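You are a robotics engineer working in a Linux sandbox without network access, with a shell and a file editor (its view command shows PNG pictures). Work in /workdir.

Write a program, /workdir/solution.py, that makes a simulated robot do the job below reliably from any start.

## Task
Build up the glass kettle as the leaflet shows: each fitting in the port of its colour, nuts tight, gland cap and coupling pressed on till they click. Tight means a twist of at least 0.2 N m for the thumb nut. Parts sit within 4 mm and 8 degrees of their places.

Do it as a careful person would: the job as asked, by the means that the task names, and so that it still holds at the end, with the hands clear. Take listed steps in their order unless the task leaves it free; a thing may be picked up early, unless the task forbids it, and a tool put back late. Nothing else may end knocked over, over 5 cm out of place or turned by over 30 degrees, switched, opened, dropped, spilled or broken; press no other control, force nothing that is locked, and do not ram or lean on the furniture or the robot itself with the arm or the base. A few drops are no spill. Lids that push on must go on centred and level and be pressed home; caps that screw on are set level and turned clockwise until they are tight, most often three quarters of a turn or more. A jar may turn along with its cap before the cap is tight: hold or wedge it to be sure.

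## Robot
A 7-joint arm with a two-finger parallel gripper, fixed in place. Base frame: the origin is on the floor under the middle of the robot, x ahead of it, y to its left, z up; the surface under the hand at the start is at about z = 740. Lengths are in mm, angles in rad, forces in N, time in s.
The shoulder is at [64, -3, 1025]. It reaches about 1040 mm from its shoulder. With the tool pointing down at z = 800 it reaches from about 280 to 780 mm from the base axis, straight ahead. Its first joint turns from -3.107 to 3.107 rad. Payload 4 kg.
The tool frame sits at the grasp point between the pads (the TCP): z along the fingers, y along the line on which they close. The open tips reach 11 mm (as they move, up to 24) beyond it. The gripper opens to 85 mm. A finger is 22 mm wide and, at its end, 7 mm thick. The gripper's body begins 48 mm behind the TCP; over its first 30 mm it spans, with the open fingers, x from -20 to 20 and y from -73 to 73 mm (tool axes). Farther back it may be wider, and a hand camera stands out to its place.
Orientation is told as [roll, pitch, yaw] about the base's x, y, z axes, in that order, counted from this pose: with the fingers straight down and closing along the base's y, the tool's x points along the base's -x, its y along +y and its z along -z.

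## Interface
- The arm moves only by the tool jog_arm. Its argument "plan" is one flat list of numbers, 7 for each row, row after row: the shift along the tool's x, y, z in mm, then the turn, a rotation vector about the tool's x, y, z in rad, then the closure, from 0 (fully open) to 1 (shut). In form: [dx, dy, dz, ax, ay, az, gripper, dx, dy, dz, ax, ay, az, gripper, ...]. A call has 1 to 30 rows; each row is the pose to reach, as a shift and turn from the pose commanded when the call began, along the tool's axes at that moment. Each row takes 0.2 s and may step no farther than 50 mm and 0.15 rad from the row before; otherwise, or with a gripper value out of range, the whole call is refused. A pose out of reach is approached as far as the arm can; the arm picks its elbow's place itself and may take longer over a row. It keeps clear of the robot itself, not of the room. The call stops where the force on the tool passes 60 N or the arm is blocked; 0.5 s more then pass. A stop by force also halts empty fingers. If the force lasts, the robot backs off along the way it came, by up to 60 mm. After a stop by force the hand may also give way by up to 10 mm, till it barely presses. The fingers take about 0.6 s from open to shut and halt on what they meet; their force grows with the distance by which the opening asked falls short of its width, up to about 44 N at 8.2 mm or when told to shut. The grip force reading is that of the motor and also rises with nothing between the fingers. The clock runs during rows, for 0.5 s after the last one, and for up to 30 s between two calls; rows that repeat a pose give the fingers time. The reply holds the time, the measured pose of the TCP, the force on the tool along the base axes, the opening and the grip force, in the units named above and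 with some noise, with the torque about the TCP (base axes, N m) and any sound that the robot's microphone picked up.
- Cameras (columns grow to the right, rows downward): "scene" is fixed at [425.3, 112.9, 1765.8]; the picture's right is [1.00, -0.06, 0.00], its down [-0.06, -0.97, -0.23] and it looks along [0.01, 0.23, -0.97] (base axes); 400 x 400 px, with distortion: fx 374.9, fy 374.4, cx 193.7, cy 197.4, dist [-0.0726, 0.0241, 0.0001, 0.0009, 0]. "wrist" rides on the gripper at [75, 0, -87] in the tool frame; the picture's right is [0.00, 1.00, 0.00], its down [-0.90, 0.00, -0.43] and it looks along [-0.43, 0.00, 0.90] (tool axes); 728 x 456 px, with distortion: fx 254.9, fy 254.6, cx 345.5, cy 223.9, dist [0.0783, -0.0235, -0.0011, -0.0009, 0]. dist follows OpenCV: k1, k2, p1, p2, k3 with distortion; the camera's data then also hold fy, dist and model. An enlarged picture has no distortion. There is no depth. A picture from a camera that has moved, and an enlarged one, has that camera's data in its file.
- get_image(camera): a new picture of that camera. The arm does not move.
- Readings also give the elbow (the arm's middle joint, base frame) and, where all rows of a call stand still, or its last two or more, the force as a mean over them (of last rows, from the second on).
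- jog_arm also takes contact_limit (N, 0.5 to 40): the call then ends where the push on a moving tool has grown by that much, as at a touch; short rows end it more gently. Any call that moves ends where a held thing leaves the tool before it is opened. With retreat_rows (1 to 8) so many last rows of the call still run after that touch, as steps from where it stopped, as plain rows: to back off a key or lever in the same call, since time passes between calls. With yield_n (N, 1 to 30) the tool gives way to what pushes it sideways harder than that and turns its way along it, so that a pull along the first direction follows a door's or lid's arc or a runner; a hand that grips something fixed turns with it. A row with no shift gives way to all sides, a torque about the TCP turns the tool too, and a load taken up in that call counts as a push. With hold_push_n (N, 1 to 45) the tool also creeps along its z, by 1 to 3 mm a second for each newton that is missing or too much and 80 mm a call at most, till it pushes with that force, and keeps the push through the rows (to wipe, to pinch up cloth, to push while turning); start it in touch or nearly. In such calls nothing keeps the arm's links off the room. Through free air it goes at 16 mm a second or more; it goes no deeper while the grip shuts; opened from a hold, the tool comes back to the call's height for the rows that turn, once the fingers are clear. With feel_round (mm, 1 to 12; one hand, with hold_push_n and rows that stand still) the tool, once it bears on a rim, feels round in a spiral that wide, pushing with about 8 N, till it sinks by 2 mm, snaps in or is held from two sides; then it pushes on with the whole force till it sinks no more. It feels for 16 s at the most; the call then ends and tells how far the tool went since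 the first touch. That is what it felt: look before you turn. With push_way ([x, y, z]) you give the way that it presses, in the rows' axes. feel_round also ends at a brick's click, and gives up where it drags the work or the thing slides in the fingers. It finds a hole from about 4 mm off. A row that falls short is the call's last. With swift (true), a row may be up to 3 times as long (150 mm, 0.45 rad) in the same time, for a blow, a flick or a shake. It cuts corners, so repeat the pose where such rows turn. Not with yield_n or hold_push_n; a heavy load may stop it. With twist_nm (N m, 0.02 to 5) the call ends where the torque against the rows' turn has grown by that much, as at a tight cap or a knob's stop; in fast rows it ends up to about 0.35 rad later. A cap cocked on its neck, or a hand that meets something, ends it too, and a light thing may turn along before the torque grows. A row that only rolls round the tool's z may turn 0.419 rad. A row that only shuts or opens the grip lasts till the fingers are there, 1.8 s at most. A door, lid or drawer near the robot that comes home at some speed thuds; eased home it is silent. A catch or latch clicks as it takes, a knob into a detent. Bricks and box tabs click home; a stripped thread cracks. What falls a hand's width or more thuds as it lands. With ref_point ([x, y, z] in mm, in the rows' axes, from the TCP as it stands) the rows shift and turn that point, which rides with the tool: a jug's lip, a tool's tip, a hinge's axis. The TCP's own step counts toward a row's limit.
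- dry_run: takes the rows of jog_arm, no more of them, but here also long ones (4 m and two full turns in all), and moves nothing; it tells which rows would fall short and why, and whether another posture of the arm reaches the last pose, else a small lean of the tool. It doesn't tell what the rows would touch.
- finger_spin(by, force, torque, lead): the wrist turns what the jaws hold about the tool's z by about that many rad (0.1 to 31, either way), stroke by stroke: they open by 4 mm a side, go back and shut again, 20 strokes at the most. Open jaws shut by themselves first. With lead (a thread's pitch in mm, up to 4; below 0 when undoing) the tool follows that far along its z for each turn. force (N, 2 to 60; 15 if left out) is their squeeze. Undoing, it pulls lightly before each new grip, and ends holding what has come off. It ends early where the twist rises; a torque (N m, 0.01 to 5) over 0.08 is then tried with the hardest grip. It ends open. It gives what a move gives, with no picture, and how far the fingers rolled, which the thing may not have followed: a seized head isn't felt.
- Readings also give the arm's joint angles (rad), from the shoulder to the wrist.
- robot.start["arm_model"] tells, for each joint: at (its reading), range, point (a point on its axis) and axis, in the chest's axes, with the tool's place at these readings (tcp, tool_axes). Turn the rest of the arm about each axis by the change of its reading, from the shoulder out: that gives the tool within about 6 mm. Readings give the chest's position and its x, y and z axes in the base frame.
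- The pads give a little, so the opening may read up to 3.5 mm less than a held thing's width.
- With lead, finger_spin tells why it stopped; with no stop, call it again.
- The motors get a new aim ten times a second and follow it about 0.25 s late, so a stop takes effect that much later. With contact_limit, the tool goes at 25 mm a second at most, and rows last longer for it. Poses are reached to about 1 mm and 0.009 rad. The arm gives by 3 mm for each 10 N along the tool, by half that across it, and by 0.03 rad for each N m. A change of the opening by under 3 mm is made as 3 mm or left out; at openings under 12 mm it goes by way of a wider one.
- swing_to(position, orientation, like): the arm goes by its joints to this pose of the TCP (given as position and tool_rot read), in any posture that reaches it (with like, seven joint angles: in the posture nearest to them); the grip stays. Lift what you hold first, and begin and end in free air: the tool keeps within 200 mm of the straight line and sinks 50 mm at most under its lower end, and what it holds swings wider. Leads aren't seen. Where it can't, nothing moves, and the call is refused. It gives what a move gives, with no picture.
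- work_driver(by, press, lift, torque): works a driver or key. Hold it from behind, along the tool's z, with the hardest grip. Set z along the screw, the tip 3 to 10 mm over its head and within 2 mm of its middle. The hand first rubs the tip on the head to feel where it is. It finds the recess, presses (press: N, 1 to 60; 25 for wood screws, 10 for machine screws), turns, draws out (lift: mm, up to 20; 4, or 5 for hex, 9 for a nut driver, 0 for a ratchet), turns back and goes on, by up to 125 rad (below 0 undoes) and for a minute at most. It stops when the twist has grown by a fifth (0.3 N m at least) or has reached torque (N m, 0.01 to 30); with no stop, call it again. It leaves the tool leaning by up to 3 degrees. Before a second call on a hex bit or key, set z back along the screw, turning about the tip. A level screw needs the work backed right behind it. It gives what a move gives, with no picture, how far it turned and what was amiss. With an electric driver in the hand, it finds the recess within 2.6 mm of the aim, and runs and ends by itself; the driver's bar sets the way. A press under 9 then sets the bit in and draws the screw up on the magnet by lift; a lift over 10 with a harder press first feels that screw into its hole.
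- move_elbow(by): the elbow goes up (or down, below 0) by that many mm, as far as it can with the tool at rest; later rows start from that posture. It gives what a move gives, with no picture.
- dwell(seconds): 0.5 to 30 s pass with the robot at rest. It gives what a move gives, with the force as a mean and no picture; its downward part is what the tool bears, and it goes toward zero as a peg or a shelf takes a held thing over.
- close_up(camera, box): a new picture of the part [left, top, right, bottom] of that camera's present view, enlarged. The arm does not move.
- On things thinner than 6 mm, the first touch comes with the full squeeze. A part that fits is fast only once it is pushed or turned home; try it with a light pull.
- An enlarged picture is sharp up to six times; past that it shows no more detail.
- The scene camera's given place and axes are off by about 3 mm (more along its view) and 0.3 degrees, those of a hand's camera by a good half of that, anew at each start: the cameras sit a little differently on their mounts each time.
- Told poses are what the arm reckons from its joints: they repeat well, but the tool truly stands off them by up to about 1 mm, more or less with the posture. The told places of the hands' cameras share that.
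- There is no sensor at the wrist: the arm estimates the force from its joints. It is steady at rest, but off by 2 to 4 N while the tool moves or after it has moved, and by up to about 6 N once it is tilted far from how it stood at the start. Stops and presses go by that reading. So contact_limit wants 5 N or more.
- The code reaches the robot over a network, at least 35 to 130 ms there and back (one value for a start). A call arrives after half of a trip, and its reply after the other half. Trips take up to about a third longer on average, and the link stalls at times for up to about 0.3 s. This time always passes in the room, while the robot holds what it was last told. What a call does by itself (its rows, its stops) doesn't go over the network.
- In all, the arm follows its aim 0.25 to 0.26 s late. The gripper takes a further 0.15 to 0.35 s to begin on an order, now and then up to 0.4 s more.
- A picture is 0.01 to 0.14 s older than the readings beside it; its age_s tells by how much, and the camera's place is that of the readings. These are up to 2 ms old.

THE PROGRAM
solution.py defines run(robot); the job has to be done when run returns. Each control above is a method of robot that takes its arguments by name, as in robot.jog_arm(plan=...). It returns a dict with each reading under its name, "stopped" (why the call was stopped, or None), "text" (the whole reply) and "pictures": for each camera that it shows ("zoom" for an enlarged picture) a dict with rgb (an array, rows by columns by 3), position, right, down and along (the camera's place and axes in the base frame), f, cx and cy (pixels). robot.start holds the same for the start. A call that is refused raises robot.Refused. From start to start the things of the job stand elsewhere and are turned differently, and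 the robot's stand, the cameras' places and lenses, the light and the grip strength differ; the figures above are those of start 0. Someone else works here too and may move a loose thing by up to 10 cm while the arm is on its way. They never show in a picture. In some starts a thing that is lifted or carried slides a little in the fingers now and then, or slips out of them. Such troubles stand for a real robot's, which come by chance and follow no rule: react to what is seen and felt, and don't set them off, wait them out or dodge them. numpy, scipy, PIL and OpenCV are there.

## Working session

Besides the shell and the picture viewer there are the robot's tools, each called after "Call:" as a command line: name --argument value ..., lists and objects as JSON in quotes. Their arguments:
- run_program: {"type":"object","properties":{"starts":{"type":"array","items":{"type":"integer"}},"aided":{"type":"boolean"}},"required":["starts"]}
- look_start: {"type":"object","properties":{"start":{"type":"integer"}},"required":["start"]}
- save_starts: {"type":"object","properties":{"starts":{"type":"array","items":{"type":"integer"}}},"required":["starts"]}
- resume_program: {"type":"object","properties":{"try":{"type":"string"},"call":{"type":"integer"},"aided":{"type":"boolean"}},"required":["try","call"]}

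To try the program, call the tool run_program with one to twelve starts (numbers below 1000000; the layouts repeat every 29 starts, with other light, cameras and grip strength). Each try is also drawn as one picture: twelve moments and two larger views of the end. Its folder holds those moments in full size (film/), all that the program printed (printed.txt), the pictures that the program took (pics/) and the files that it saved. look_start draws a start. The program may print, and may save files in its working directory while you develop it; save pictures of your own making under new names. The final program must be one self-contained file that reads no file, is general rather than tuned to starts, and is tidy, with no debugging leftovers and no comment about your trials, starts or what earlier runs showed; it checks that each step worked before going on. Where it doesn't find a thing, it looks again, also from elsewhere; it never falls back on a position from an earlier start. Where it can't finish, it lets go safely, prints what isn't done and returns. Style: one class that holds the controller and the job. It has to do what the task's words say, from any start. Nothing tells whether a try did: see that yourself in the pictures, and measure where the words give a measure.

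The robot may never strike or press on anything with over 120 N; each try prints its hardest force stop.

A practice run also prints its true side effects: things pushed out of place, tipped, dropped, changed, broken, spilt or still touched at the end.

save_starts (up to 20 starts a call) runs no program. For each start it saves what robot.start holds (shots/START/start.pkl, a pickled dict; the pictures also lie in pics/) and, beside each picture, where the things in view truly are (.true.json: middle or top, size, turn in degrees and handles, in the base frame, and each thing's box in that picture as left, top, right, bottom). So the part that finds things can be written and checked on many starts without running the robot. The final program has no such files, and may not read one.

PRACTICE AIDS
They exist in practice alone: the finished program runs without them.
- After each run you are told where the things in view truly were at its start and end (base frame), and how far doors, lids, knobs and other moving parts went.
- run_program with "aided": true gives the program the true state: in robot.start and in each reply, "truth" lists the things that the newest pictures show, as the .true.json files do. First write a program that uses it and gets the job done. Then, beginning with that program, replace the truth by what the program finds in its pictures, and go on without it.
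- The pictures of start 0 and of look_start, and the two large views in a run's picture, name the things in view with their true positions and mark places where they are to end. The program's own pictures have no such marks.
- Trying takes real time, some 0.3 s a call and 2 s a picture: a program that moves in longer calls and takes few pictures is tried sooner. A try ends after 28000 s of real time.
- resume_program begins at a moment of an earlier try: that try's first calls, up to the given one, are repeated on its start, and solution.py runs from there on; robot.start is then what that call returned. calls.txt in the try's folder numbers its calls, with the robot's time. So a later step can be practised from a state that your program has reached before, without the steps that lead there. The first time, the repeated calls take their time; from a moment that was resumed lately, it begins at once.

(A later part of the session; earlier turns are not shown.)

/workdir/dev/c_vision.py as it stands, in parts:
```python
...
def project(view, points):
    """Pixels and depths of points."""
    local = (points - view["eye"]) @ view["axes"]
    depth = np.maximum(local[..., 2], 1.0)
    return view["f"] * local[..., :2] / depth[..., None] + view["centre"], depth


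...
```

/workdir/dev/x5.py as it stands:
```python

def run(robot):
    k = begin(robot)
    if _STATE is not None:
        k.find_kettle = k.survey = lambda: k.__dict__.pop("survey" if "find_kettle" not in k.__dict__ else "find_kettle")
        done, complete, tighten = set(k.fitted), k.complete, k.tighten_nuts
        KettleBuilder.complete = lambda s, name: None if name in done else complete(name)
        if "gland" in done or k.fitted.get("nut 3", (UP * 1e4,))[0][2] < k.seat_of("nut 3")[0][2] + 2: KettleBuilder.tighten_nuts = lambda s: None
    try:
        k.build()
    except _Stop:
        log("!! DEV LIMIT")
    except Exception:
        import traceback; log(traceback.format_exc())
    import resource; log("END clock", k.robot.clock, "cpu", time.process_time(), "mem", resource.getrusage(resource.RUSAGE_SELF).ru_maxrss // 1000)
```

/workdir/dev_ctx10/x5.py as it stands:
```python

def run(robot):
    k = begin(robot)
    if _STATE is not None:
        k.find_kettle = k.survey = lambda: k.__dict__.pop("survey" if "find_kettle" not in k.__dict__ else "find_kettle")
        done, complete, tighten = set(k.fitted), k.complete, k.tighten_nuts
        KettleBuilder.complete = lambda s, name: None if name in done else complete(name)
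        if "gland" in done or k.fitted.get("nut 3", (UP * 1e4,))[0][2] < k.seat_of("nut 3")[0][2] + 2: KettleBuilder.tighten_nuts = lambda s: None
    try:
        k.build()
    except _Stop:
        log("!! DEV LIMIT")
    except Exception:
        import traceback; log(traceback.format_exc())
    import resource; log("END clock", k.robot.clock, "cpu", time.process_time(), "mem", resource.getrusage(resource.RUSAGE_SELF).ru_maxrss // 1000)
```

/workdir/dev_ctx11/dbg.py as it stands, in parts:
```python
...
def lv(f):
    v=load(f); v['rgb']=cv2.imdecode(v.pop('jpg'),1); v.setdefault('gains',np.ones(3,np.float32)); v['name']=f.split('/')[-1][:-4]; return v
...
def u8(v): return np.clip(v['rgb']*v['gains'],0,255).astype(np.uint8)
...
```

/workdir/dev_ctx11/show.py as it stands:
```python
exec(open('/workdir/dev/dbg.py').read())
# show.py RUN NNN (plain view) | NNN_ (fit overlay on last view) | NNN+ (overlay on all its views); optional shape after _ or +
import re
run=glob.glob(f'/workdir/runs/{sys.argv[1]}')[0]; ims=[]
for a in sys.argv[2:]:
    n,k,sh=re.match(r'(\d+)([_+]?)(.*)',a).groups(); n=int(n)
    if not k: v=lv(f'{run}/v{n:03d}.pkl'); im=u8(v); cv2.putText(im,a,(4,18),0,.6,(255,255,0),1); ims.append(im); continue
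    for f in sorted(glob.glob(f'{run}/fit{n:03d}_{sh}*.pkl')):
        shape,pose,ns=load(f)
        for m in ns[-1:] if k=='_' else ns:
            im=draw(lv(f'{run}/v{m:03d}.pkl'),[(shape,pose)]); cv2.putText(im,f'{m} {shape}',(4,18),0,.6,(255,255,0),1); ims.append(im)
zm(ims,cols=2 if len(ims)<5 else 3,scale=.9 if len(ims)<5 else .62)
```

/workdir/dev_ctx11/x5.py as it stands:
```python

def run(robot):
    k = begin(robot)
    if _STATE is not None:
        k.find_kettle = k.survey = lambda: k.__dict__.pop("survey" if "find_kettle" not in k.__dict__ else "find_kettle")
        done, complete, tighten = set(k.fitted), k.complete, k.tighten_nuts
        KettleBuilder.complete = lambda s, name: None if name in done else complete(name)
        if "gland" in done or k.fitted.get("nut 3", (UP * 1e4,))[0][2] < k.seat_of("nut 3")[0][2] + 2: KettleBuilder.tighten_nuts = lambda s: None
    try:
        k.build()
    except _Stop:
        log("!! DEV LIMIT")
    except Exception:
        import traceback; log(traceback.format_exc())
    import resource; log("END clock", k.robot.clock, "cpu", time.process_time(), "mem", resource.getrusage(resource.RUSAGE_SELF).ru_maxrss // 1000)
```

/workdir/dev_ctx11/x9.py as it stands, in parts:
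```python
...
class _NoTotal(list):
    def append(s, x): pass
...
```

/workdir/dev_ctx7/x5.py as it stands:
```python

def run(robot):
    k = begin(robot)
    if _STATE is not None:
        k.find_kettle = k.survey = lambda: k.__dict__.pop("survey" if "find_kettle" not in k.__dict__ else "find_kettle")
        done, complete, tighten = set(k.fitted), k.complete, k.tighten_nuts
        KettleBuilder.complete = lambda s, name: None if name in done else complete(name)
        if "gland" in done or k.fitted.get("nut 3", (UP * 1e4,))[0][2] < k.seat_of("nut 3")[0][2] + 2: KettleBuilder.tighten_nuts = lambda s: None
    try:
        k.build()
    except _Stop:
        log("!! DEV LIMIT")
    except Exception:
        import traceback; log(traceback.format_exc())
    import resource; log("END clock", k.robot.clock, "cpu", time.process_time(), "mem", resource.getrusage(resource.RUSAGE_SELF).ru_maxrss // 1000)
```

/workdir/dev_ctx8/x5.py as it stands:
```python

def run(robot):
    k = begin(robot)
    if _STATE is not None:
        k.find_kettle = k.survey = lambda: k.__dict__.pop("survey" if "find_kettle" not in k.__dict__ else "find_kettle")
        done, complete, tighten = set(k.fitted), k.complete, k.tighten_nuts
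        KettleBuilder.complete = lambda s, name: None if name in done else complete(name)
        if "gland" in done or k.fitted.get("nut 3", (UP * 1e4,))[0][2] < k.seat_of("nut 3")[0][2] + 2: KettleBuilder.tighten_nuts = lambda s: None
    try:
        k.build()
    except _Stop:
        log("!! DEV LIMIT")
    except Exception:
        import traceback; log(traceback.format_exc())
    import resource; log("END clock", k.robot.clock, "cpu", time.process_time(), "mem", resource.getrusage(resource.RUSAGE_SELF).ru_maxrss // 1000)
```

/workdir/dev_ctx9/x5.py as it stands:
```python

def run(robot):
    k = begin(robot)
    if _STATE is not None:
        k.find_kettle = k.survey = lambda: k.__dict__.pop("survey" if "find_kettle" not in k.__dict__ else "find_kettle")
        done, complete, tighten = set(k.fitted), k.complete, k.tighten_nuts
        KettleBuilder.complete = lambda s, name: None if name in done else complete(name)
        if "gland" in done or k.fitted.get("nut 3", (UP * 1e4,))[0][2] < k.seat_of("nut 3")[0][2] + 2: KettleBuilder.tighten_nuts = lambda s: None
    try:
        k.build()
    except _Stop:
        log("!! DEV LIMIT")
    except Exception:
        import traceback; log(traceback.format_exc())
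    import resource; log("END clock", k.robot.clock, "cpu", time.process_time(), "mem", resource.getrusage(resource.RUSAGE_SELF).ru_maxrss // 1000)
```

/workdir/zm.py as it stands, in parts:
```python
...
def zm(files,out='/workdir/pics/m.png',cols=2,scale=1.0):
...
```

```bash
cd /workdir && python3 build.py dev/x5.py && python3 -c "import ast;ast.parse(open('solution.py').read())" && echo built; rm -rf runs/03[0-9]*/pics
```

```text
built
```

Call:
run_program --starts '[197,198,199,200,201,202,203,204,242]'

```text
start 197: the program ran to its end; ended at 1609 s after 938 calls; force stops 0; side effects: none; picture: runs/040_start197/film.png
truly, at the start (base frame, mm): paddle stirrer middle [395.0, 419.0, 755.0], turned 142.0 degrees; seal ring middle [256.0, 293.0, 746.0], turned -39.0 degrees; head plate middle [107.0, 448.0, 762.0], turned 135.0 degrees; stirrer gland middle [93.0, 631.0, 817.0], turned -45.0 degrees; thermometer pocket middle [195.0, 597.0, 749.0], turned -60.0 degrees; stem thermometer middle [234.0, 721.0, 750.0], turned 22.0 degrees; dropping funnel middle [586.0, 408.0, 757.0], turned 44.0 degrees; funnel stopper middle [354.0, 169.0, 779.0], turned -45.0 degrees; coil condenser middle [321.0, 265.0, 803.0], turned -65.0 degrees; vacuum nozzle middle [439.0, 254.0, 788.0], turned -45.0 degrees; gland cap middle [384.0, 592.0, 747.0], turned -139.0 degrees; stirrer coupling middle [181.0, 364.0, 751.0], turned -71.0 degrees; thumb nut middle [362.0, 660.0, 748.0], turned 149.0 degrees; thumb nut middle [421.0, 529.0, 748.0], turned 152.0 degrees; thumb nut middle [527.0, 373.0, 748.0], turned -179.0 degrees; glass kettle middle [303.0, 479.0, 810.0], turned -45.0 degrees
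truly, at the end (base frame, mm): seal ring middle [301.0, 478.0, 846.0], turned 61.0 degrees; head plate middle [309.0, 487.0, 874.0], turned -46.0 degrees; stirrer gland middle [302.0, 479.0, 897.0], turned 44.0 degrees; thermometer pocket middle [275.0, 454.0, 852.0], turned 149.0 degrees; stem thermometer middle [276.0, 454.0, 867.0], turned 138.0 degrees; dropping funnel middle [338.0, 469.0, 908.0], turned -135.0 degrees; funnel stopper middle [338.0, 470.0, 974.0], turned 30.0 degrees; coil condenser middle [293.0, 512.0, 919.0], turned 12.0 degrees; vacuum nozzle middle [292.0, 516.0, 992.0], turned 10.0 degrees; gland cap middle [302.0, 479.0, 919.0], turned 46.0 degrees; stirrer coupling middle [302.0, 479.0, 943.0], turned 149.0 degrees; thumb nut middle [233.0, 498.0, 871.0], turned 85.0 degrees; thumb nut middle [320.0, 409.0, 871.0], turned 176.0 degrees; thumb nut middle [354.0, 529.0, 871.0], turned 159.0 degrees; glass kettle middle [302.0, 479.0, 810.0], turned -46.0 degrees; leaflet middle [499.0, 719.0, 873.0], turned -44.0 degrees
Trying again: the hand ran into something.
The kettle is built up.

start 198: the program ran to its end; ended at 1595 s after 866 calls; force stops 0; side effects: none; picture: runs/040_start198/film.png
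truly, at the start (base frame, mm): paddle stirrer middle [629.0, 466.0, 755.0], turned -135.0 degrees; seal ring middle [537.0, 163.0, 746.0], turned -45.0 degrees; head plate middle [351.0, 358.0, 762.0], turned 135.0 degrees; stirrer gland middle [340.0, 525.0, 817.0], turned -45.0 degrees; thermometer pocket middle [434.0, 297.0, 749.0], turned -33.0 degrees; stem thermometer middle [431.0, 452.0, 750.0], turned 147.0 degrees; dropping funnel middle [569.0, 22.0, 757.0], turned 47.0 degrees; funnel stopper middle [602.0, 63.0, 779.0], turned -45.0 degrees; coil condenser middle [740.0, 89.0, 803.0], turned 63.0 degrees; vacuum nozzle middle [687.0, 148.0, 788.0], turned -45.0 degrees; gland cap middle [534.0, 586.0, 747.0], turned -14.0 degrees; stirrer coupling middle [369.0, 206.0, 751.0], turned -126.0 degrees; thumb nut middle [675.0, 274.0, 748.0], turned -154.0 degrees; thumb nut middle [439.0, 213.0, 748.0], turned 39.0 degrees; thumb nut middle [721.0, 357.0, 748.0], turned 96.0 degrees; collar nut middle [207.0, 627.0, 753.0], turned -45.0 degrees
truly, at the end (base frame, mm): head plate middle [558.0, 380.0, 874.0], turned -46.0 degrees; stirrer gland middle [550.0, 373.0, 897.0], turned 81.0 degrees; thermometer pocket middle [524.0, 347.0, 852.0], turned -148.0 degrees; stem thermometer middle [524.0, 346.0, 867.0], turned -133.0 degrees; dropping funnel middle [586.0, 363.0, 908.0], turned -165.0 degrees; funnel stopper middle [586.0, 363.0, 976.0], turned -9.0 degrees; coil condenser middle [545.0, 409.0, 919.0], turned 92.0 degrees; vacuum nozzle middle [541.0, 409.0, 992.0], turned -11.0 degrees; gland cap middle [550.0, 373.0, 919.0], turned -14.0 degrees; stirrer coupling middle [550.0, 373.0, 943.0], turned 18.0 degrees; thumb nut middle [568.0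, 304.0, 871.0], turned -61.0 degrees; thumb nut middle [481.0, 393.0, 871.0], turned 153.0 degrees; thumb nut middle [601.0, 424.0, 871.0], turned 84.0 degrees; glass kettle middle [550.0, 373.0, 810.0], turned -45.0 degrees; leaflet middle [758.0, 597.0, 873.0], turned -47.0 degrees
Trying again: the stirrer slipped out of the fingers.
The kettle is built up.

start 199: the program ran to its end; ended at 1031 s after 915 calls; force stops 0; side effects: none; picture: runs/040_start199/film.png
truly, at the start (base frame, mm): paddle stirrer middle [358.0, 470.0, 755.0], turned -71.0 degrees; seal ring middle [417.0, 112.0, 746.0], turned 18.0 degrees; head plate middle [245.0, 323.0, 762.0], turned 135.0 degrees; stirrer gland middle [234.0, 490.0, 817.0], turned -45.0 degrees; thermometer pocket middle [393.0, 592.0, 749.0], turned 134.0 degrees; stem thermometer middle [309.0, 599.0, 750.0], turned 160.0 degrees; dropping funnel middle [589.0, 239.0, 757.0], turned -101.0 degrees; funnel stopper middle [496.0, 28.0, 779.0], turned -45.0 degrees; coil condenser middle [512.0, 202.0, 803.0], turned -38.0 degrees; vacuum nozzle middle [581.0, 112.0, 788.0], turned -45.0 degrees; gland cap middle [90.0, 338.0, 747.0], turned 1.0 degrees; stirrer coupling middle [363.0, 233.0, 751.0], turned 4.0 degrees; thumb nut middle [590.0, 374.0, 748.0], turned 65.0 degrees; thumb nut middle [282.0, 177.0, 748.0], turned 18.0 degrees; thumb nut middle [674.0, 290.0, 748.0], turned 174.0 degrees; glass kettle middle [444.0, 338.0, 810.0], turned -45.0 degrees
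truly, at the end (base frame, mm): paddle stirrer middle [444.0, 338.0, 856.0], turned 171.0 degrees; seal ring middle [444.0, 338.0, 846.0], turned 131.0 degrees; head plate middle [451.0, 345.0, 874.0], turned -45.0 degrees; stirrer gland middle [234.0, 490.0, 817.0], turned -45.0 degrees; thermometer pocket middle [393.0, 592.0, 749.0], turned 134.0 degrees; stem thermometer middle [309.0, 599.0, 750.0], turned 160.0 degrees; dropping funnel middle [589.0, 239.0, 757.0], turned -101.0 degrees; funnel stopper middle [496.0, 28.0, 779.0], turned -45.0 degrees; coil condenser middle [512.0, 202.0, 803.0], turned -38.0 degrees; vacuum nozzle middle [581.0, 112.0, 788.0], turned -45.0 degrees; gland cap middle [90.0, 338.0, 747.0], turned 1.0 degrees; stirrer coupling middle [363.0, 233.0, 751.0], turned 4.0 degrees; thumb nut middle [553.0, 305.0, 753.0], turned -32.0 degrees; thumb nut middle [282.0, 177.0, 748.0], turned 18.0 degrees; thumb nut middle [674.0, 290.0, 748.0], turned 174.0 degrees; glass kettle middle [444.0, 338.0, 810.0], turned -45.0 degrees
Trying again: the plate slipped out of the fingers.
Trying again: the nut 1 slipped out of the fingers.
Trying again: the nut 1 isn't to be found.
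Trying again: the nut 1 isn't to be found.
Trying again: the nut 1 isn't to be found.
Trying again: the nut 1 isn't to be found.
Trying again: the nut 1 isn't to be found.
Trying again: the nut 1 isn't to be found.

start 200: the program ran to its end; ended at 693 s after 472 calls; force stops 0; side effects: none; picture: runs/040_start200/film.png
truly, at the start (base frame, mm): paddle stirrer middle [521.0, 498.0, 757.0], turned 83.0 degrees; seal ring middle [467.0, 92.0, 746.0], turned -45.0 degrees; head plate middle [259.0, 271.0, 762.0], turned 139.0 degrees; stirrer gland middle [269.0, 455.0, 817.0], turned -45.0 degrees; thermometer pocket middle [380.0, 479.0, 749.0], turned 30.0 degrees; stem thermometer middle [338.0, 378.0, 750.0], turned -171.0 degrees; dropping funnel middle [497.0, -63.0, 757.0], turned 38.0 degrees; funnel stopper middle [531.0, -8.0, 779.0], turned -45.0 degrees; coil condenser middle [649.0, 29.0, 803.0], turned 73.0 degrees; vacuum nozzle middle [616.0, 77.0, 788.0], turned -45.0 degrees; gland cap middle [578.0, 190.0, 747.0], turned 8.0 degrees; stirrer coupling middle [390.0, 231.0, 751.0], turned 77.0 degrees; thumb nut middle [518.0, 468.0, 748.0], turned 102.0 degrees; thumb nut middle [626.0, 379.0, 748.0], turned -118.0 degrees; thumb nut middle [620.0, 282.0, 748.0], turned -125.0 degrees; collar nut middle [136.0, 556.0, 753.0], turned -45.0 degrees
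truly, at the end (base frame, mm): paddle stirrer middle [482.0, 332.0, 842.0], turned 139.0 degrees; seal ring middle [479.0, 303.0, 846.0], turned -89.0 degrees; stirrer gland middle [269.0, 455.0, 817.0], turned -45.0 degrees; thermometer pocket middle [380.0, 479.0, 749.0], turned 30.0 degrees; dropping funnel middle [497.0, -63.0, 757.0], turned 38.0 degrees; funnel stopper middle [531.0, -8.0, 779.0], turned -45.0 degrees; coil condenser middle [649.0, 29.0, 803.0], turned 73.0 degrees; vacuum nozzle middle [616.0, 77.0, 788.0], turned -45.0 degrees; gland cap middle [578.0, 190.0, 747.0], turned 8.0 degrees; stirrer coupling middle [390.0, 231.0, 751.0], turned 77.0 degrees; thumb nut middle [626.0, 379.0, 748.0], turned -118.0 degrees; thumb nut middle [620.0, 282.0, 748.0], turned -125.0 degrees; leaflet middle [711.0, 534.0, 873.0], turned -44.0 degrees; glass kettle middle [479.0, 303.0, 810.0], turned -45.0 degrees
Trying again: the stirrer doesn't sit in its place.
Trying again: the stirrer isn't where it was.
Trying again: the stirrer isn't where it was.
Trying again: there is no way to take the stirrer.
Trying again: the stirrer isn't where it was.
Trying again: the stirrer isn't where it was.
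Trying again: the stirrer isn't where it was.

start 201: the program ran to its end; ended at 710 s after 468 calls; force stops 0; side effects: none; picture: runs/040_start201/film.png
truly, at the start (base frame, mm): paddle stirrer middle [406.0, 612.0, 755.0], turned -22.0 degrees; seal ring middle [416.0, 110.0, 746.0], turned -148.0 degrees; head plate middle [221.0, 284.0, 762.0], turned -156.0 degrees; stirrer gland middle [234.0, 490.0, 817.0], turned -45.0 degrees; thermometer pocket middle [362.0, 444.0, 749.0], turned -148.0 degrees; stem thermometer middle [327.0, 639.0, 750.0], turned -52.0 degrees; dropping funnel middle [491.0, -42.0, 757.0], turned 92.0 degrees; funnel stopper middle [496.0, 28.0, 779.0], turned -45.0 degrees; coil condenser middle [439.0, 214.0, 796.0], turned 161.0 degrees; vacuum nozzle middle [581.0, 112.0, 788.0], turned -45.0 degrees; gland cap middle [400.0, 516.0, 747.0], turned 32.0 degrees; stirrer coupling middle [584.0, 321.0, 751.0], turned 127.0 degrees; thumb nut middle [526.0, 194.0, 748.0], turned -84.0 degrees; thumb nut middle [606.0, 245.0, 748.0], turned 42.0 degrees; thumb nut middle [633.0, 395.0, 748.0], turned -161.0 degrees; collar nut middle [101.0, 592.0, 753.0], turned -45.0 degrees
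truly, at the end (base frame, mm): paddle stirrer middle [444.0, 338.0, 856.0], turned 138.0 degrees; seal ring middle [444.0, 339.0, 846.0], turned -72.0 degrees; head plate middle [452.0, 346.0, 874.0], turned -45.0 degrees; stirrer gland middle [234.0, 490.0, 817.0], turned -45.0 degrees; thermometer pocket middle [362.0, 444.0, 749.0], turned -148.0 degrees; stem thermometer middle [327.0, 639.0, 750.0], turned -52.0 degrees; dropping funnel middle [491.0, -42.0, 757.0], turned 92.0 degrees; funnel stopper middle [496.0, 28.0, 779.0], turned -45.0 degrees; coil condenser middle [713.0, 236.0, 754.0], turned -144.0 degrees; vacuum nozzle middle [581.0, 112.0, 788.0], turned -45.0 degrees; gland cap middle [400.0, 516.0, 747.0], turned 32.0 degrees; stirrer coupling middle [584.0, 321.0, 751.0], turned 127.0 degrees; thumb nut middle [374.0, 357.0, 871.0], turned 19.0 degrees; thumb nut middle [606.0, 245.0, 748.0], turned 42.0 degrees; thumb nut middle [495.0, 389.0, 878.0], turned -163.0 degrees; glass kettle middle [444.0, 338.0, 810.0], turned -45.0 degrees
Trying again: the nut 2 slipped out of the fingers.
Trying again: the nut 2 isn't where it was.
Trying again: the nut 2 doesn't sit in its place.
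Trying again: the nut 2 doesn't sit in its place.
Trying again: the nut 2 doesn't sit in its place.
Trying again: the nut 2 doesn't sit in its place.
Trying again: the nut 2 slipped out of the fingers.

start 202: the program ran to its end; ended at 1488 s after 858 calls; force stops 0; side effects: none; picture: runs/040_start202/film.png
truly, at the start (base frame, mm): paddle stirrer middle [422.0, -359.0, 755.0], turned -53.0 degrees; seal ring middle [131.0, -704.0, 746.0], turned -85.0 degrees; head plate middle [245.0, -226.0, 762.0], turned 38.0 degrees; stirrer gland middle [419.0, -234.0, 817.0], turned -135.0 degrees; thermometer pocket middle [536.0, -344.0, 749.0], turned 33.0 degrees; stem thermometer middle [353.0, -53.0, 750.0], turned 120.0 degrees; dropping funnel middle [174.0, -337.0, 757.0], turned -14.0 degrees; funnel stopper middle [-43.0, -496.0, 779.0], turned -135.0 degrees; coil condenser middle [143.0, -555.0, 803.0], turned 101.0 degrees; vacuum nozzle middle [42.0, -581.0, 788.0], turned -135.0 degrees; gland cap middle [486.0, -286.0, 747.0], turned -117.0 degrees; stirrer coupling middle [111.0, -424.0, 751.0], turned -123.0 degrees; thumb nut middle [71.0, -381.0, 748.0], turned 156.0 degrees; thumb nut middle [330.0, -580.0, 748.0], turned -57.0 degrees; thumb nut middle [398.0, -496.0, 748.0], turned 88.0 degrees; glass kettle middle [267.0, -444.0, 810.0], turned -135.0 degrees
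truly, at the end (base frame, mm): head plate middle [275.0, -451.0, 874.0], turned -135.0 degrees; stirrer gland middle [267.0, -444.0, 897.0], turned -135.0 degrees; thermometer pocket middle [241.0, -418.0, 852.0], turned 67.0 degrees; stem thermometer middle [241.0, -418.0, 867.0], turned 68.0 degrees; dropping funnel middle [258.0, -479.0, 908.0], turned -75.0 degrees; funnel stopper middle [258.0, -479.0, 974.0], turned -14.0 degrees; coil condenser middle [304.0, -431.0, 919.0], turned 158.0 degrees; vacuum nozzle middle [303.0, -435.0, 992.0], turned 97.0 degrees; gland cap middle [267.0, -444.0, 919.0], turned -159.0 degrees; stirrer coupling middle [267.0, -444.0, 943.0], turned 63.0 degrees; thumb nut middle [198.0, -462.0, 871.0], turned -133.0 degrees; thumb nut middle [319.0, -494.0, 871.0], turned -125.0 degrees; thumb nut middle [286.0, -373.0, 871.0], turned 1.0 degrees; glass kettle middle [268.0, -443.0, 810.0], turned -135.0 degrees
The kettle is built up.

start 203: the program ran to its end; ended at 1531 s after 900 calls; force stops 0; side effects: none; picture: runs/040_start203/film.png
truly, at the start (base frame, mm): paddle stirrer middle [551.0, 563.0, 755.0], turned 75.0 degrees; seal ring middle [414.0, 166.0, 746.0], turned -135.0 degrees; head plate middle [232.0, 379.0, 762.0], turned 129.0 degrees; stirrer gland middle [234.0, 561.0, 817.0], turned -45.0 degrees; thermometer pocket middle [321.0, 484.0, 749.0], turned 158.0 degrees; stem thermometer middle [352.0, 291.0, 750.0], turned -25.0 degrees; dropping funnel middle [671.0, 237.0, 757.0], turned -165.0 degrees; funnel stopper middle [496.0, 98.0, 779.0], turned -45.0 degrees; coil condenser middle [595.0, 101.0, 803.0], turned -172.0 degrees; vacuum nozzle middle [581.0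, 183.0, 788.0], turned -45.0 degrees; gland cap middle [376.0, 631.0, 747.0], turned -59.0 degrees; stirrer coupling middle [561.0, 363.0, 751.0], turned -20.0 degrees; thumb nut middle [538.0, 275.0, 748.0], turned 6.0 degrees; thumb nut middle [621.0, 389.0, 748.0], turned -8.0 degrees; thumb nut middle [404.0, 545.0, 748.0], turned 23.0 degrees; yellow plug middle [562.0, -14.0, 747.0], turned -47.0 degrees
truly, at the end (base frame, mm): head plate middle [451.0, 417.0, 874.0], turned -45.0 degrees; stirrer gland middle [444.0, 409.0, 897.0], turned 73.0 degrees; thermometer pocket middle [418.0, 382.0, 852.0], turned 72.0 degrees; stem thermometer middle [418.0, 382.0, 867.0], turned 81.0 degrees; dropping funnel middle [479.0, 400.0, 908.0], turned -145.0 degrees; funnel stopper middle [480.0, 400.0, 974.0], turned 41.0 degrees; coil condenser middle [436.0, 443.0, 919.0], turned 57.0 degrees; vacuum nozzle middle [433.0, 445.0, 992.0], turned -45.0 degrees; gland cap middle [444.0, 409.0, 919.0], turned -35.0 degrees; stirrer coupling middle [444.0, 408.0, 943.0], turned 94.0 degrees; thumb nut middle [463.0, 339.0, 871.0], turned -43.0 degrees; thumb nut middle [495.0, 460.0, 871.0], turned -26.0 degrees; thumb nut middle [374.0, 427.0, 871.0], turned -103.0 degrees; glass kettle middle [444.0, 409.0, 810.0], turned -45.0 degrees; leaflet middle [671.0, 636.0, 873.0], turned -45.0 degrees
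Trying again: the fingers missed the nut 2.
The kettle is built up.

start 204: the program ran to its end; ended at 1523 s after 898 calls; force stops 0; side effects: none; picture: runs/040_start204/film.png
truly, at the start (base frame, mm): paddle stirrer middle [655.0, 7.0, 755.0], turned -118.0 degrees; seal ring middle [495.0, -265.0, 746.0], turned -90.0 degrees; head plate middle [502.0, 5.0, 762.0], turned 90.0 degrees; stirrer gland middle [612.0, 131.0, 817.0], turned -90.0 degrees; thermometer pocket middle [412.0, 102.0, 749.0], turned 16.0 degrees; stem thermometer middle [550.0, 131.0, 789.0], turned -90.0 degrees; dropping funnel middle [506.0, -427.0, 757.0], turned 90.0 degrees; funnel stopper middle [470.0, -381.0, 779.0], turned -90.0 degrees; coil condenser middle [683.0, -330.0, 803.0], turned 53.0 degrees; vacuum nozzle middle [590.0, -381.0, 788.0], turned -90.0 degrees; gland cap middle [735.0, 130.0, 747.0], turned -17.0 degrees; stirrer coupling middle [408.0, -145.0, 751.0], turned -176.0 degrees; thumb nut middle [512.0, -115.0, 748.0], turned 5.0 degrees; thumb nut middle [798.0, -283.0, 748.0], turned -95.0 degrees; thumb nut middle [693.0, 66.0, 748.0], turned -54.0 degrees; glass kettle middle [653.0, -125.0, 810.0], turned -90.0 degrees
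truly, at the end (base frame, mm): head plate middle [664.0, -125.0, 874.0], turned -90.0 degrees; stirrer gland middle [654.0, -125.0, 897.0], turned 90.0 degrees; thermometer pocket middle [616.0, -124.0, 852.0], turned -101.0 degrees; stem thermometer middle [615.0, -124.0, 867.0], turned -72.0 degrees; dropping funnel middle [672.0, -157.0, 908.0], turned -86.0 degrees; funnel stopper middle [672.0, -158.0, 974.0], turned 122.0 degrees; coil condenser middle [676.0, -95.0, 919.0], turned 59.0 degrees; vacuum nozzle middle [673.0, -93.0, 992.0], turned -39.0 degrees; gland cap middle [654.0, -125.0, 919.0], turned 102.0 degrees; stirrer coupling middle [654.0, -126.0, 943.0], turned -90.0 degrees; thumb nut middle [616.0, -187.0, 871.0], turned 0.0 degrees; thumb nut middle [725.0, -125.0, 871.0], turned -56.0 degrees; thumb nut middle [617.0, -62.0, 871.0], turned 168.0 degrees; glass kettle middle [653.0, -125.0, 810.0], turned -90.0 degrees; leaflet middle [971.0, -135.0, 873.0], turned -89.0 degrees
Trying again: the fingers missed the nut 1.
The kettle is built up.

start 242: the program ran to its end; ended at 1483 s after 858 calls; force stops 0; side effects: none; picture: runs/040_start242/film.png
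truly, at the start (base frame, mm): paddle stirrer middle [606.0, 66.0, 764.0], turned 116.0 degrees; seal ring middle [385.0, -250.0, 746.0], turned -172.0 degrees; head plate middle [326.0, 58.0, 762.0], turned 178.0 degrees; stirrer gland middle [462.0, 181.0, 817.0], turned -90.0 degrees; thermometer pocket middle [497.0, 79.0, 749.0], turned 177.0 degrees; stem thermometer middle [670.0, 167.0, 750.0], turned -114.0 degrees; dropping funnel middle [583.0, -234.0, 757.0], turned -98.0 degrees; funnel stopper middle [320.0, -331.0, 779.0], turned -90.0 degrees; coil condenser middle [324.0, -118.0, 803.0], turned -128.0 degrees; vacuum nozzle middle [440.0, -331.0, 788.0], turned -90.0 degrees; gland cap middle [288.0, -149.0, 747.0], turned 143.0 degrees; stirrer coupling middle [265.0, -88.0, 751.0], turned -139.0 degrees; thumb nut middle [669.0, -127.0, 748.0], turned -59.0 degrees; thumb nut middle [602.0, -367.0, 748.0], turned 74.0 degrees; thumb nut middle [492.0, -367.0, 748.0], turned -107.0 degrees; glass kettle middle [503.0, -75.0, 810.0], turned -90.0 degrees
truly, at the end (base frame, mm): seal ring middle [503.0, -74.0, 846.0], turned 133.0 degrees; head plate middle [514.0, -73.0, 874.0], turned -90.0 degrees; stirrer gland middle [503.0, -74.0, 897.0], turned -120.0 degrees; thermometer pocket middle [466.0, -73.0, 852.0], turned 0.0 degrees; stem thermometer middle [466.0, -73.0, 867.0], turned 136.0 degrees; dropping funnel middle [521.0, -106.0, 908.0], turned 160.0 degrees; funnel stopper middle [522.0, -106.0, 974.0], turned -103.0 degrees; coil condenser middle [524.0, -44.0, 919.0], turned 49.0 degrees; vacuum nozzle middle [521.0, -41.0, 992.0], turned 23.0 degrees; gland cap middle [503.0, -74.0, 919.0], turned 163.0 degrees; stirrer coupling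 middle [503.0, -74.0, 943.0], turned 56.0 degrees; thumb nut middle [574.0, -74.0, 871.0], turned 24.0 degrees; thumb nut middle [465.0, -12.0, 871.0], turned -88.0 degrees; thumb nut middle [466.0, -136.0, 871.0], turned -115.0 degrees; glass kettle middle [502.0, -74.0, 810.0], turned -90.0 degrees
The kettle is built up.
```

```bash
cd /workdir; cat > V <<'E'
#!/bin/bash
# V RUN awk-start-pattern [max] : compact log from the first match on
awk "/$2/{f=1} f" runs/$1/log.txt | grep -v " pic " | sed -E 's/ r[0-9]+ / /;s/\{.contact_limit.: 7.0\}/CL/;s/jog_a/j/;s/tz [-0-9.]* //;s/q3 [-0-9.]*//;s/\] \[[^]]*\] f/] f/;s/stopped in row//;s/, /,/g;s/ +/ /g;s/^(IDENT cpu [0-9]+).*(.{70})$/\1 ..\2/' | grep -E "${G:-.}" | cut -c1-${W:-140} | head -${3:-60}
E
chmod +x V; echo 199; G="!!|IDENT|JUDGE|CHECK|HELD|left" ./V 040_start199 "state.*plate" 24; echo 201; G="!!|IDENT|JUDGE|CHECK|HELD|left|INSERT|PLAN nut|state" ./V 040_start201 "state.*plate" 70
```

```text
199
JUDGE nut 1 [261,263] [590. 374. 749.] tilt 0 merit 1.25
JUDGE nut 1 [263] [589. 374. 748.] tilt 0 merit 1.23
 #269 t423 j 3 p [589.2,374.3,913.0] f [-1.3,0.2,0.0] w 16.3 0.2 3: the held thing left the tool; the commanded pose is now the measured one
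!! Trying again: the nut 1 slipped out of the fingers.
IDENT cpu 15 ..,749],0),'gland': ([234,489,817],0),'thermometer': ([308,599,752],80)}
IDENT cpu 15 ..,749],0),'gland': ([234,489,817],0),'thermometer': ([308,599,752],80)}
!! Trying again: the nut 1 isn't to be found.
IDENT cpu 13 ..,749],0),'gland': ([234,489,817],0),'thermometer': ([308,599,752],80)}
IDENT cpu 18 ..,749],0),'gland': ([234,489,817],0),'thermometer': ([308,599,752],80)}
!! Trying again: the nut 1 isn't to be found.
IDENT cpu 13 ..,749],0),'gland': ([234,489,817],0),'thermometer': ([308,599,752],80)}
IDENT cpu 16 ..,749],0),'gland': ([234,489,817],0),'thermometer': ([308,599,752],80)}
!! Trying again: the nut 1 isn't to be found.
IDENT cpu 13 ..,749],0),'gland': ([234,489,817],0),'thermometer': ([308,599,752],80)}
IDENT cpu 17 ..,749],0),'gland': ([234,489,817],0),'thermometer': ([308,599,752],80)}
!! Trying again: the nut 1 isn't to be found.
IDENT cpu 13 ..,749],0),'gland': ([234,489,817],0),'thermometer': ([308,599,752],80)}
IDENT cpu 16 ..,749],0),'gland': ([234,489,817],0),'thermometer': ([308,599,752],80)}
!! Trying again: the nut 1 isn't to be found.
IDENT cpu 13 ..,749],0),'gland': ([234,489,817],0),'thermometer': ([308,599,752],80)}
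IDENT cpu 17 ..,749],0),'gland': ([234,489,817],0),'thermometer': ([308,599,752],80)}
!! Trying again: the nut 1 isn't to be found.
!! DEV LIMIT
201
== state 233 plate
PLAN nut 1 cost 0.81 on [ 0. 0. 27.57] lean 0 pickz -1.00 open 47 rel 47 short 0 cpu 1.3 
JUDGE nut 1 [237,239] [634. 396. 748.] tilt 0 merit 1.21
JUDGE nut 1 [239] [634. 396. 748.] tilt 0 merit 1.19
HELD 247 nut 1 [-0.16 -0.29 -0.11] [-0. -0. -0.] support 0.63 cpu 3.0 was 
INSERT nut 1 True [0.29 0.27 7.3 ]
CHECK nut 1 7.15
== state 262 nut 1
PLAN nut 2 cost 0.70 on [ 0. 0. 27.57] lean 0 pickz -1.00 open 47 rel 47 short 0 cpu 1.3 
JUDGE nut 2 [266,268] [526. 194. 748.] tilt 0 merit 1.25
JUDGE nut 2 [268] [526. 194. 748.] tilt 0 merit 1.24
 #273 t421 j 5 p [525.4,193.8,807.5] f [0.4,-0.8,0.0] w 16.8 0.1 5: the held thing left the tool; the commanded pose is now the measured one
!! Trying again: the nut 2 slipped out of the fingers.
IDENT cpu 4 ..9,752],80),'condenser': ([719,243,755],90),'nut 2': ([573,229,748],0)}
PLAN nut 2 cost 0.74 on [ 0. 0. 27.57] lean 0 pickz -1.00 open 47 rel 47 short 0 cpu 1.0 
JUDGE nut 2 [301,303] [577. 228. 748.] tilt 0 merit 0.45
JUDGE nut 2 [301,303] [575. 229. 748.] tilt 176 merit 0.41
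JUDGE nut 2 [303] [589. 227. 748.] tilt 0 merit -0.01
!! Trying again: the nut 2 isn't where it was.
IDENT cpu 3 ..9,752],80),'condenser': ([719,243,755],90),'nut 2': ([502,196,748],0)}
PLAN nut 2 cost 0.80 on [ 0. 0. 27.57] lean 0 pickz -1.00 open 47 rel 47 short 0 cpu 0.9 
JUDGE nut 2 [331,333] [501. 194. 748.] tilt 0 merit 0.93
JUDGE nut 2 [331,333] [501. 196. 748.] tilt 175 merit 0.82
JUDGE nut 2 [333] [502. 194. 748.] tilt 0 merit 0.97
HELD 343 nut 2 [0.07 0.52 0.05] [-0. 0.01 0. ] support 0.37 cpu 2.9 was 
INSERT nut 2 True [-2.73 0.44 -1.26]
CHECK nut 2 -6.1
!! Trying again: the nut 2 doesn't sit in its place.
PLAN nut 2 cost 1.20 on [ 0. 0. 31.57] lean 0 pickz -1.00 open 47 rel 47 short 0 cpu 1.7 
JUDGE nut 2 [362,364] [374. 356. 865.] tilt 0 merit 0.85
JUDGE nut 2 [362,364] [374. 356. 870.] tilt 175 merit 0.65
JUDGE nut 2 [364] [374. 356. 863.] tilt 0 merit 0.85
HELD 374 nut 2 [ 0.13 -0.13 0.1 ] [-0.01 0.01 -0. ] support 0.53 cpu 3.0 was 
INSERT nut 2 True [ 0.38 -0.18 2.99]
CHECK nut 2 -5.07
!! Trying again: the nut 2 doesn't sit in its place.
PLAN nut 2 cost 1.11 on [ 0. 0. 31.57] lean 0 pickz -1.00 open 47 rel 47 short 0 cpu 1.3 
JUDGE nut 2 [395,397] [375. 356. 865.] tilt 0 merit 0.91
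JUDGE nut 2 [395,397] [376. 356. 870.] tilt 176 merit 0.71
JUDGE nut 2 [397] [375. 357. 864.] tilt 0 merit 0.89
HELD 405 nut 2 [-0.17 -0.02 -0.11] [-0. 0. 0.] support 0.57 cpu 3.1 was 
INSERT nut 2 True [ 0.37 -0.03 3.12]
CHECK nut 2 -4.84
!! Trying again: the nut 2 doesn't sit in its place.
PLAN nut 2 cost 1.23 on [ 0. 0. 31.57] lean 0 pickz -1.00 open 47 rel 47 short 0 cpu 1.5 
JUDGE nut 2 [426,428] [375. 357. 865.] tilt 0 merit 0.75
JUDGE nut 2 [426,428] [375. 357. 870.] tilt 175 merit 0.55
JUDGE nut 2 [428] [376. 356. 863.] tilt 0 merit 0.75
HELD 438 nut 2 [0.16 0.18 0.11] [-0.01 0. -0. ] support 0.49 cpu 2.8 was 
INSERT nut 2 True [0.43 0.09 2.84]
CHECK nut 2 -5.5
!! Trying again: the nut 2 doesn't sit in its place.
PLAN nut 2 cost 1.23 on [ 0. 0. 31.57] lean 0 pickz -1.00 open 47 rel 47 short 0 cpu 1.3 
JUDGE nut 2 [457,459] [375. 357. 865.] tilt 0 merit 0.86
JUDGE nut 2 [457,459] [375. 357. 870.] tilt 175 merit 0.67
JUDGE nut 2 [459] [374. 357. 864.] tilt 0 merit 0.92
 #466 t707 swing 0 p [375.3,357.2,963.9] f [0.3,0.0,-0.1] w 16.4 0.1 the held thing left the tool; the commanded pose is now the measured on
!! Trying again: the nut 2 slipped out of the fingers.
!! DEV LIMIT
```

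```bash
cd /workdir && python3 dev/show.py 040_start201 331 333 333_ 301 303 364 && cp pics/m.png pics/m1.png; cat dev/t29.py; sed -n 1,33p dev/d_find.py; sed -n 207,260p dev/d_find.py
```

```text
# offline look_for: t29.py RUN name n1 n2 ... (uses the last state saved before n1)
exec(open('/workdir/dev/dbg.py').read())
src=''.join(open(f).read() for f in sorted(glob.glob('/workdir/dev/[a-h]_*.py'))); exec(src)
run,name=sys.argv[1],sys.argv[2].replace('_',' '); ns=[int(a) for a in sys.argv[3:]]; shape=shape_of(name)
st=[f for f in sorted(glob.glob(f'runs/{run}/state_*.pkl')) if int(f.split('state_')[1].split('_')[0])<ns[0]][-1]
k=KettleBuilder.__new__(KettleBuilder); k.__dict__.update(dict(touched=np.zeros((0,3))),**load(st)[1])
k.loose.pop(name,None); k.setbacks=1; k.tried=[(np.zeros(3),np.eye(3))]
views=[lv(f'runs/{run}/v{n:03d}.pkl') for n in ns]
c=np.mean([v['eye'] for v in views],0)*[1,1,0]+TABLE_Z*UP; t=time.time(); J=k.judge_in
def j(*a):
    r=J(*a)
    if shape_of(a[0])==shape: print('  judged',round(r[0],2),middle_of(shape,r[1]).round(),round(np.degrees(tilt_of(r[1]))))
    return r
k.judge_in=j
k.identify(views,grid_round(c,np.eye(3),190,190,2.5),185.0); p=k.loose.get(name)
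print(run,'kettle',k.fitted['kettle'][0].round(),p and (middle_of(shape,p).round(),np.degrees(tilt_of(p))),time.time()-t)
if p:
    for k.leeway in (0.,3.,6.):
        pl=k.plan_fitting(name); print(pl and {a:pl[a] for a in ('cost','opening','release')})
        if pl: break
    zm([crop(v,shape,p) for v in views],cols=4,out='pics/m.png')
# ---------------------------------------------------------------- finding things

# What marks a part in a picture: the mark's height on the part, the merit that a true sighting usually has,
# and rings (map, inner radius, outer radius, weight).
MARKS = {
    "plate": (10, 1.2, ((DARK_MAP, 50, 59, 1), (DARK_MAP, 66, 80, -0.7), (RED_MAP, 22, 52, 3),
                        (YELLOW_MAP, 22, 52, 3), (BLUE_MAP, 22, 52, 3))),
    "ring": (12, 1.6, ((RED_MAP, 45, 59, 1), (RED_MAP, 30, 41, -0.5), (RED_MAP, 63, 72, -0.5))),
    "coupling": (13, 1.6, ((GREEN_MAP, 0, 10, 1), (GREEN_MAP, 16, 22, -1))),
    "stopper": (23, 1.7, ((YELLOW_MAP, 0, 10, 1), (YELLOW_MAP, 16, 22, -1))),
    "nozzle": (24, 1.6, ((BLUE_MAP, 0, 10, 1), (BLUE_MAP, 16, 22, -1))),
    "funnel": (38.5, 1.38, ((YELLOW_MAP, 0, 10, 1), (YELLOW_MAP, 16, 22, -1))),
    "pocket": (78, 1.5, ((RED_MAP, 0, 10, 1), (RED_MAP, 16, 22, -1))),
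    "stirrer": (27, 1.25, ((LIGHT_MAP, 0, 13, 1), (LIGHT_MAP, 26, 36, -1))),
    "nut": (16, 1.5, ((LIGHT_MAP, 5, 12, 1), (LIGHT_MAP, 15, 20, -1), (DARK_MAP, 0, 3.5, 0.3))),
    "condenser": (52, 0.92, ((BLUE_MAP, 0, 11, 1), (BLUE_MAT_MAP, 0, 11, 1), (BLUE_MAP, 18, 26, -1),
                            (BLUE_MAT_MAP, 18, 26, -1))),
    "cap": (10, 1.2, ((DARK_MAP, 0, 12, 1), (DARK_MAP, 17, 23, -1))),
    "gland": (44, 1.0, ((LIGHT_MAP, 6, 13, 1), (DARK_MAP, 0, 4.5, 1), (DARK_MAP, 6, 13, -1),
                        (LIGHT_MAP, 22, 34, -0.5))),
    "thermometer": (84, 1.38, ((LIGHT_MAP, 0, 13, 1), (DARK_MAP, 0, 13, 0.5), (LIGHT_MAP, 20, 27, -1),
                              (DARK_MAP, 20, 27, -0.5))),
    "dial": (10.5, 1.55, ((EDGE_MAP, 15, 18, 1), (EDGE_MAP, 4, 9, -0.5), (EDGE_MAP, 21, 25, -0.5),
                         (LIGHT_MAP, 4, 14, 1), (LIGHT_MAP, 0, 1, -0.5))),
}
LOOKS = np.zeros((AIR, 8))
LOOKS[[RED, YELLOW, BLUE, GREEN], [RED_MAP, YELLOW_MAP, BLUE_MAP, GREEN_MAP]] = 1
LOOKS[[BLACK, HOLE, WHITE, STEEL, GLASS, BLADES], DARK_MAP] = 1, 1, 0.3, 0.6, 0.5, 0.3
LOOKS[[WHITE, STEEL, GLASS, BLADES, COIL], LIGHT_MAP] = 1, 1, 1, 1, 0.7
LOOKS[COIL, [BLUE_MAP, BLUE_MAT_MAP]] = 1
TEMPLATE_ANGLES = np.linspace(0, np.pi, 19)




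def views_of(point, views, kettle, count):
    """The views that show a point best."""
    def shows(view):
        way = point + np.linspace(0.02, 0.4, 12)[:, None] * (view["eye"] - point)
        hidden = (np.hypot(*(way - kettle[0])[:, :2].T) < 83) & (np.abs(way[:, 2] - kettle[0][2] - 60) < 45)
        return (in_picture(view, project(view, point)[0], 12) and not behind_hand(view, point[None])[0]
                and (not hidden.any() or np.hypot(*(point - kettle[0])[:2]) < 60))

    return sorted(filter(shows, views), key=lambda view: np.linalg.norm(view["eye"] - point) / view["f"]
                  / unit(view["eye"] - point)[2])[:count]


def sightings(shape, all_marks, batch, views, kettle, known):
    """Poses that the views suggest for a shape near one batch of its marks, the best first."""
    def free_marks(kind, count):
        marks = all_marks[kind][batch * count:(batch + 1) * count]
        for other, pose in known:
            marks = marks[depth_in(other, pose, marks) < -3]
        return [(mark, chosen) for mark in marks for chosen in [views_of(mark, views, kettle, 4)] if len(chosen) > 1]

    matches = []
    for mark, chosen in free_marks(shape, {"plate": 2, "ring": 2, "stirrer": 40, "thermometer": 30}.get(shape, 16)):
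        if shape in ("plate", "ring"):
            foot, axes = plate_at(mark, chosen) if shape == "plate" else (mark - 12 * UP, np.eye(3))
            if foot[2] < TABLE_Z + 30:
                matches.append((0.5, (foot * [1, 1, 0] + TABLE_Z * UP, axes), chosen, 1))
            leans = np.vstack([np.zeros(3), 0.2 * heading(np.arange(6) * np.pi / 3)])
            tilted = [fit(shape, (foot, turn(lean) @ axes), chosen, [5, 5, 5, 0.1, 0.1, 0.1], 6, 5, 1.3)
                      for lean in leans]
            matches.append((0.4, max(tilted, key=lambda result: result[1])[0], chosen, 0))
        else:
            stances = {"stirrer": (0,), "thermometer": (0, -1)}.get(shape, (1, 0, -1))
            matches += [(*match_at(shape, mark, chosen, stance), chosen, stance) for stance in stances]
    inside = views_of(placed(kettle, 112 * UP), views, kettle, 4)
    ring_on = any(other == "ring" and in_kettle(kettle, pose) for other, pose in known)
    if shape == "stirrer" and batch == 0 and ring_on and len(inside) > 1:
        matches += [(0.5, pose, inside, 0) for pose in leaning_in(kettle, inside)]
    found = []
    for stance, count in ((1, 7), (0, 10 if shape in ("stirrer", "thermometer") else 4), (-1, 2)):
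        for score, pose, chosen, _ in sorted((m for m in matches if m[3] == stance), key=lambda m: -m[0])[:count]:
            tilt = 0.01 if stance and shape != "ring" else 0.04
            pose, support = fit(shape, pose, chosen, [3, 3, 3, tilt, tilt, 0.06], search=4, reach=3, finest=1.3,
                                others=known)
            found.append((score + support + 0.12 * (stance > 0), pose))
    found.sort(key=lambda entry: -entry[0])
    dials = [(mark - 90 * UP, np.eye(3)) for mark, _ in free_marks("dial", 2)] if shape == "thermometer" else []
    return dials + [pose for k, (merit, pose) in enumerate(found) if merit > found[0][0] - 0.6
                    and not any(np.linalg.norm(middle_of(shape, pose) - middle_of(shape, better)) < 10
                                and angle_between(pose[1][:, 2], better[1][:, 2]) < 0.3 for _, better in found[:k])]
```

View /workdir/pics/m1.png

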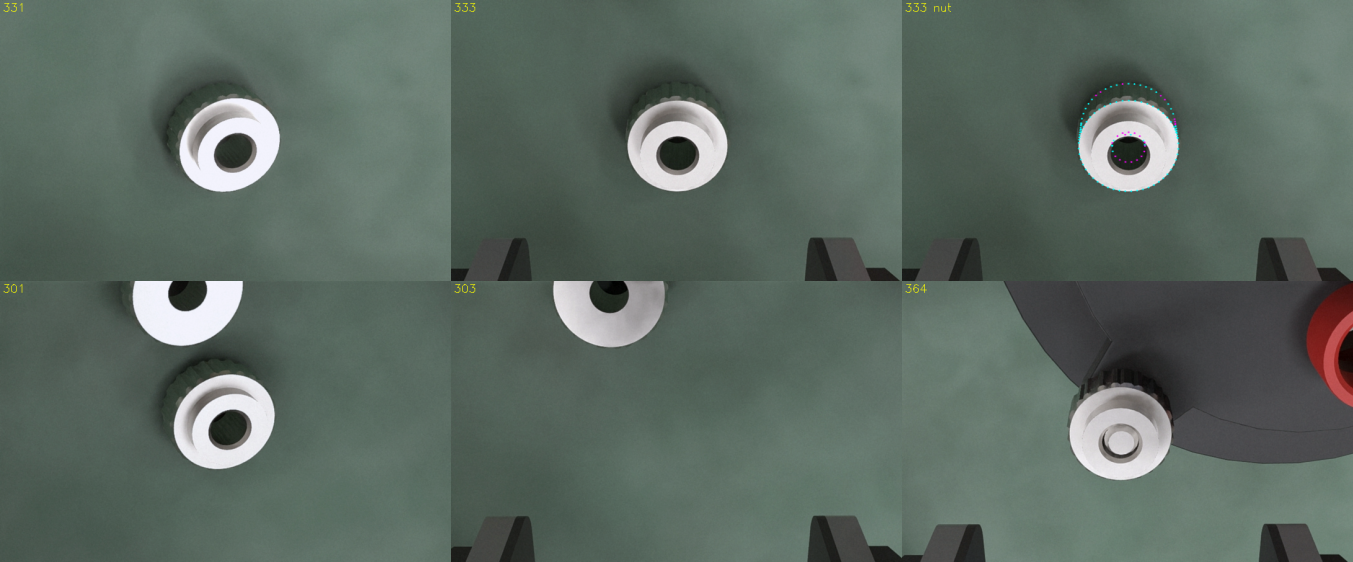

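```bash
cd /workdir && ls runs/040_start199/v2[7-9]*.pkl runs/040_start199/v3[0-2]*.pkl | xargs -n1 basename | tr '\n' ' '; cat > /tmp/t8.py <<'E'
exec(open('/workdir/dev/dbg.py').read())
exec(''.join(open(f).read() for f in sorted(glob.glob('/workdir/dev/[a-h]_*.py'))))
c=np.array([553,305,753.]); ims=[]
for f in sorted(glob.glob('runs/040_start199/v*.pkl')):
    n=int(f[-7:-4])
    if 270<n<380:
        v=lv(f); px,d=project(v,c[None]); x,y=px[0].astype(int); r=int(45*v['f']/d[0])
        if r<x<v['rgb'].shape[1]-r and r<y<v['rgb'].shape[0]-r and r>40:
            im=cv2.resize(u8(v)[y-r:y+r,x-r:x+r],(260,260),interpolation=cv2.INTER_CUBIC); cv2.putText(im,'%d r%d'%(n,r),(4,18),0,.6,(255,255,0),1); ims.append(im)
zm(ims[:10],cols=5,scale=1)
E
python3 /tmp/t8.py
```

```text
v276.pkl v283.pkl v288.pkl v295.pkl v302.pkl v303.pkl v308.pkl v309.pkl v316.pkl v317.pkl v322.pkl v323.pkl v328.pkl v329.pkl 
```

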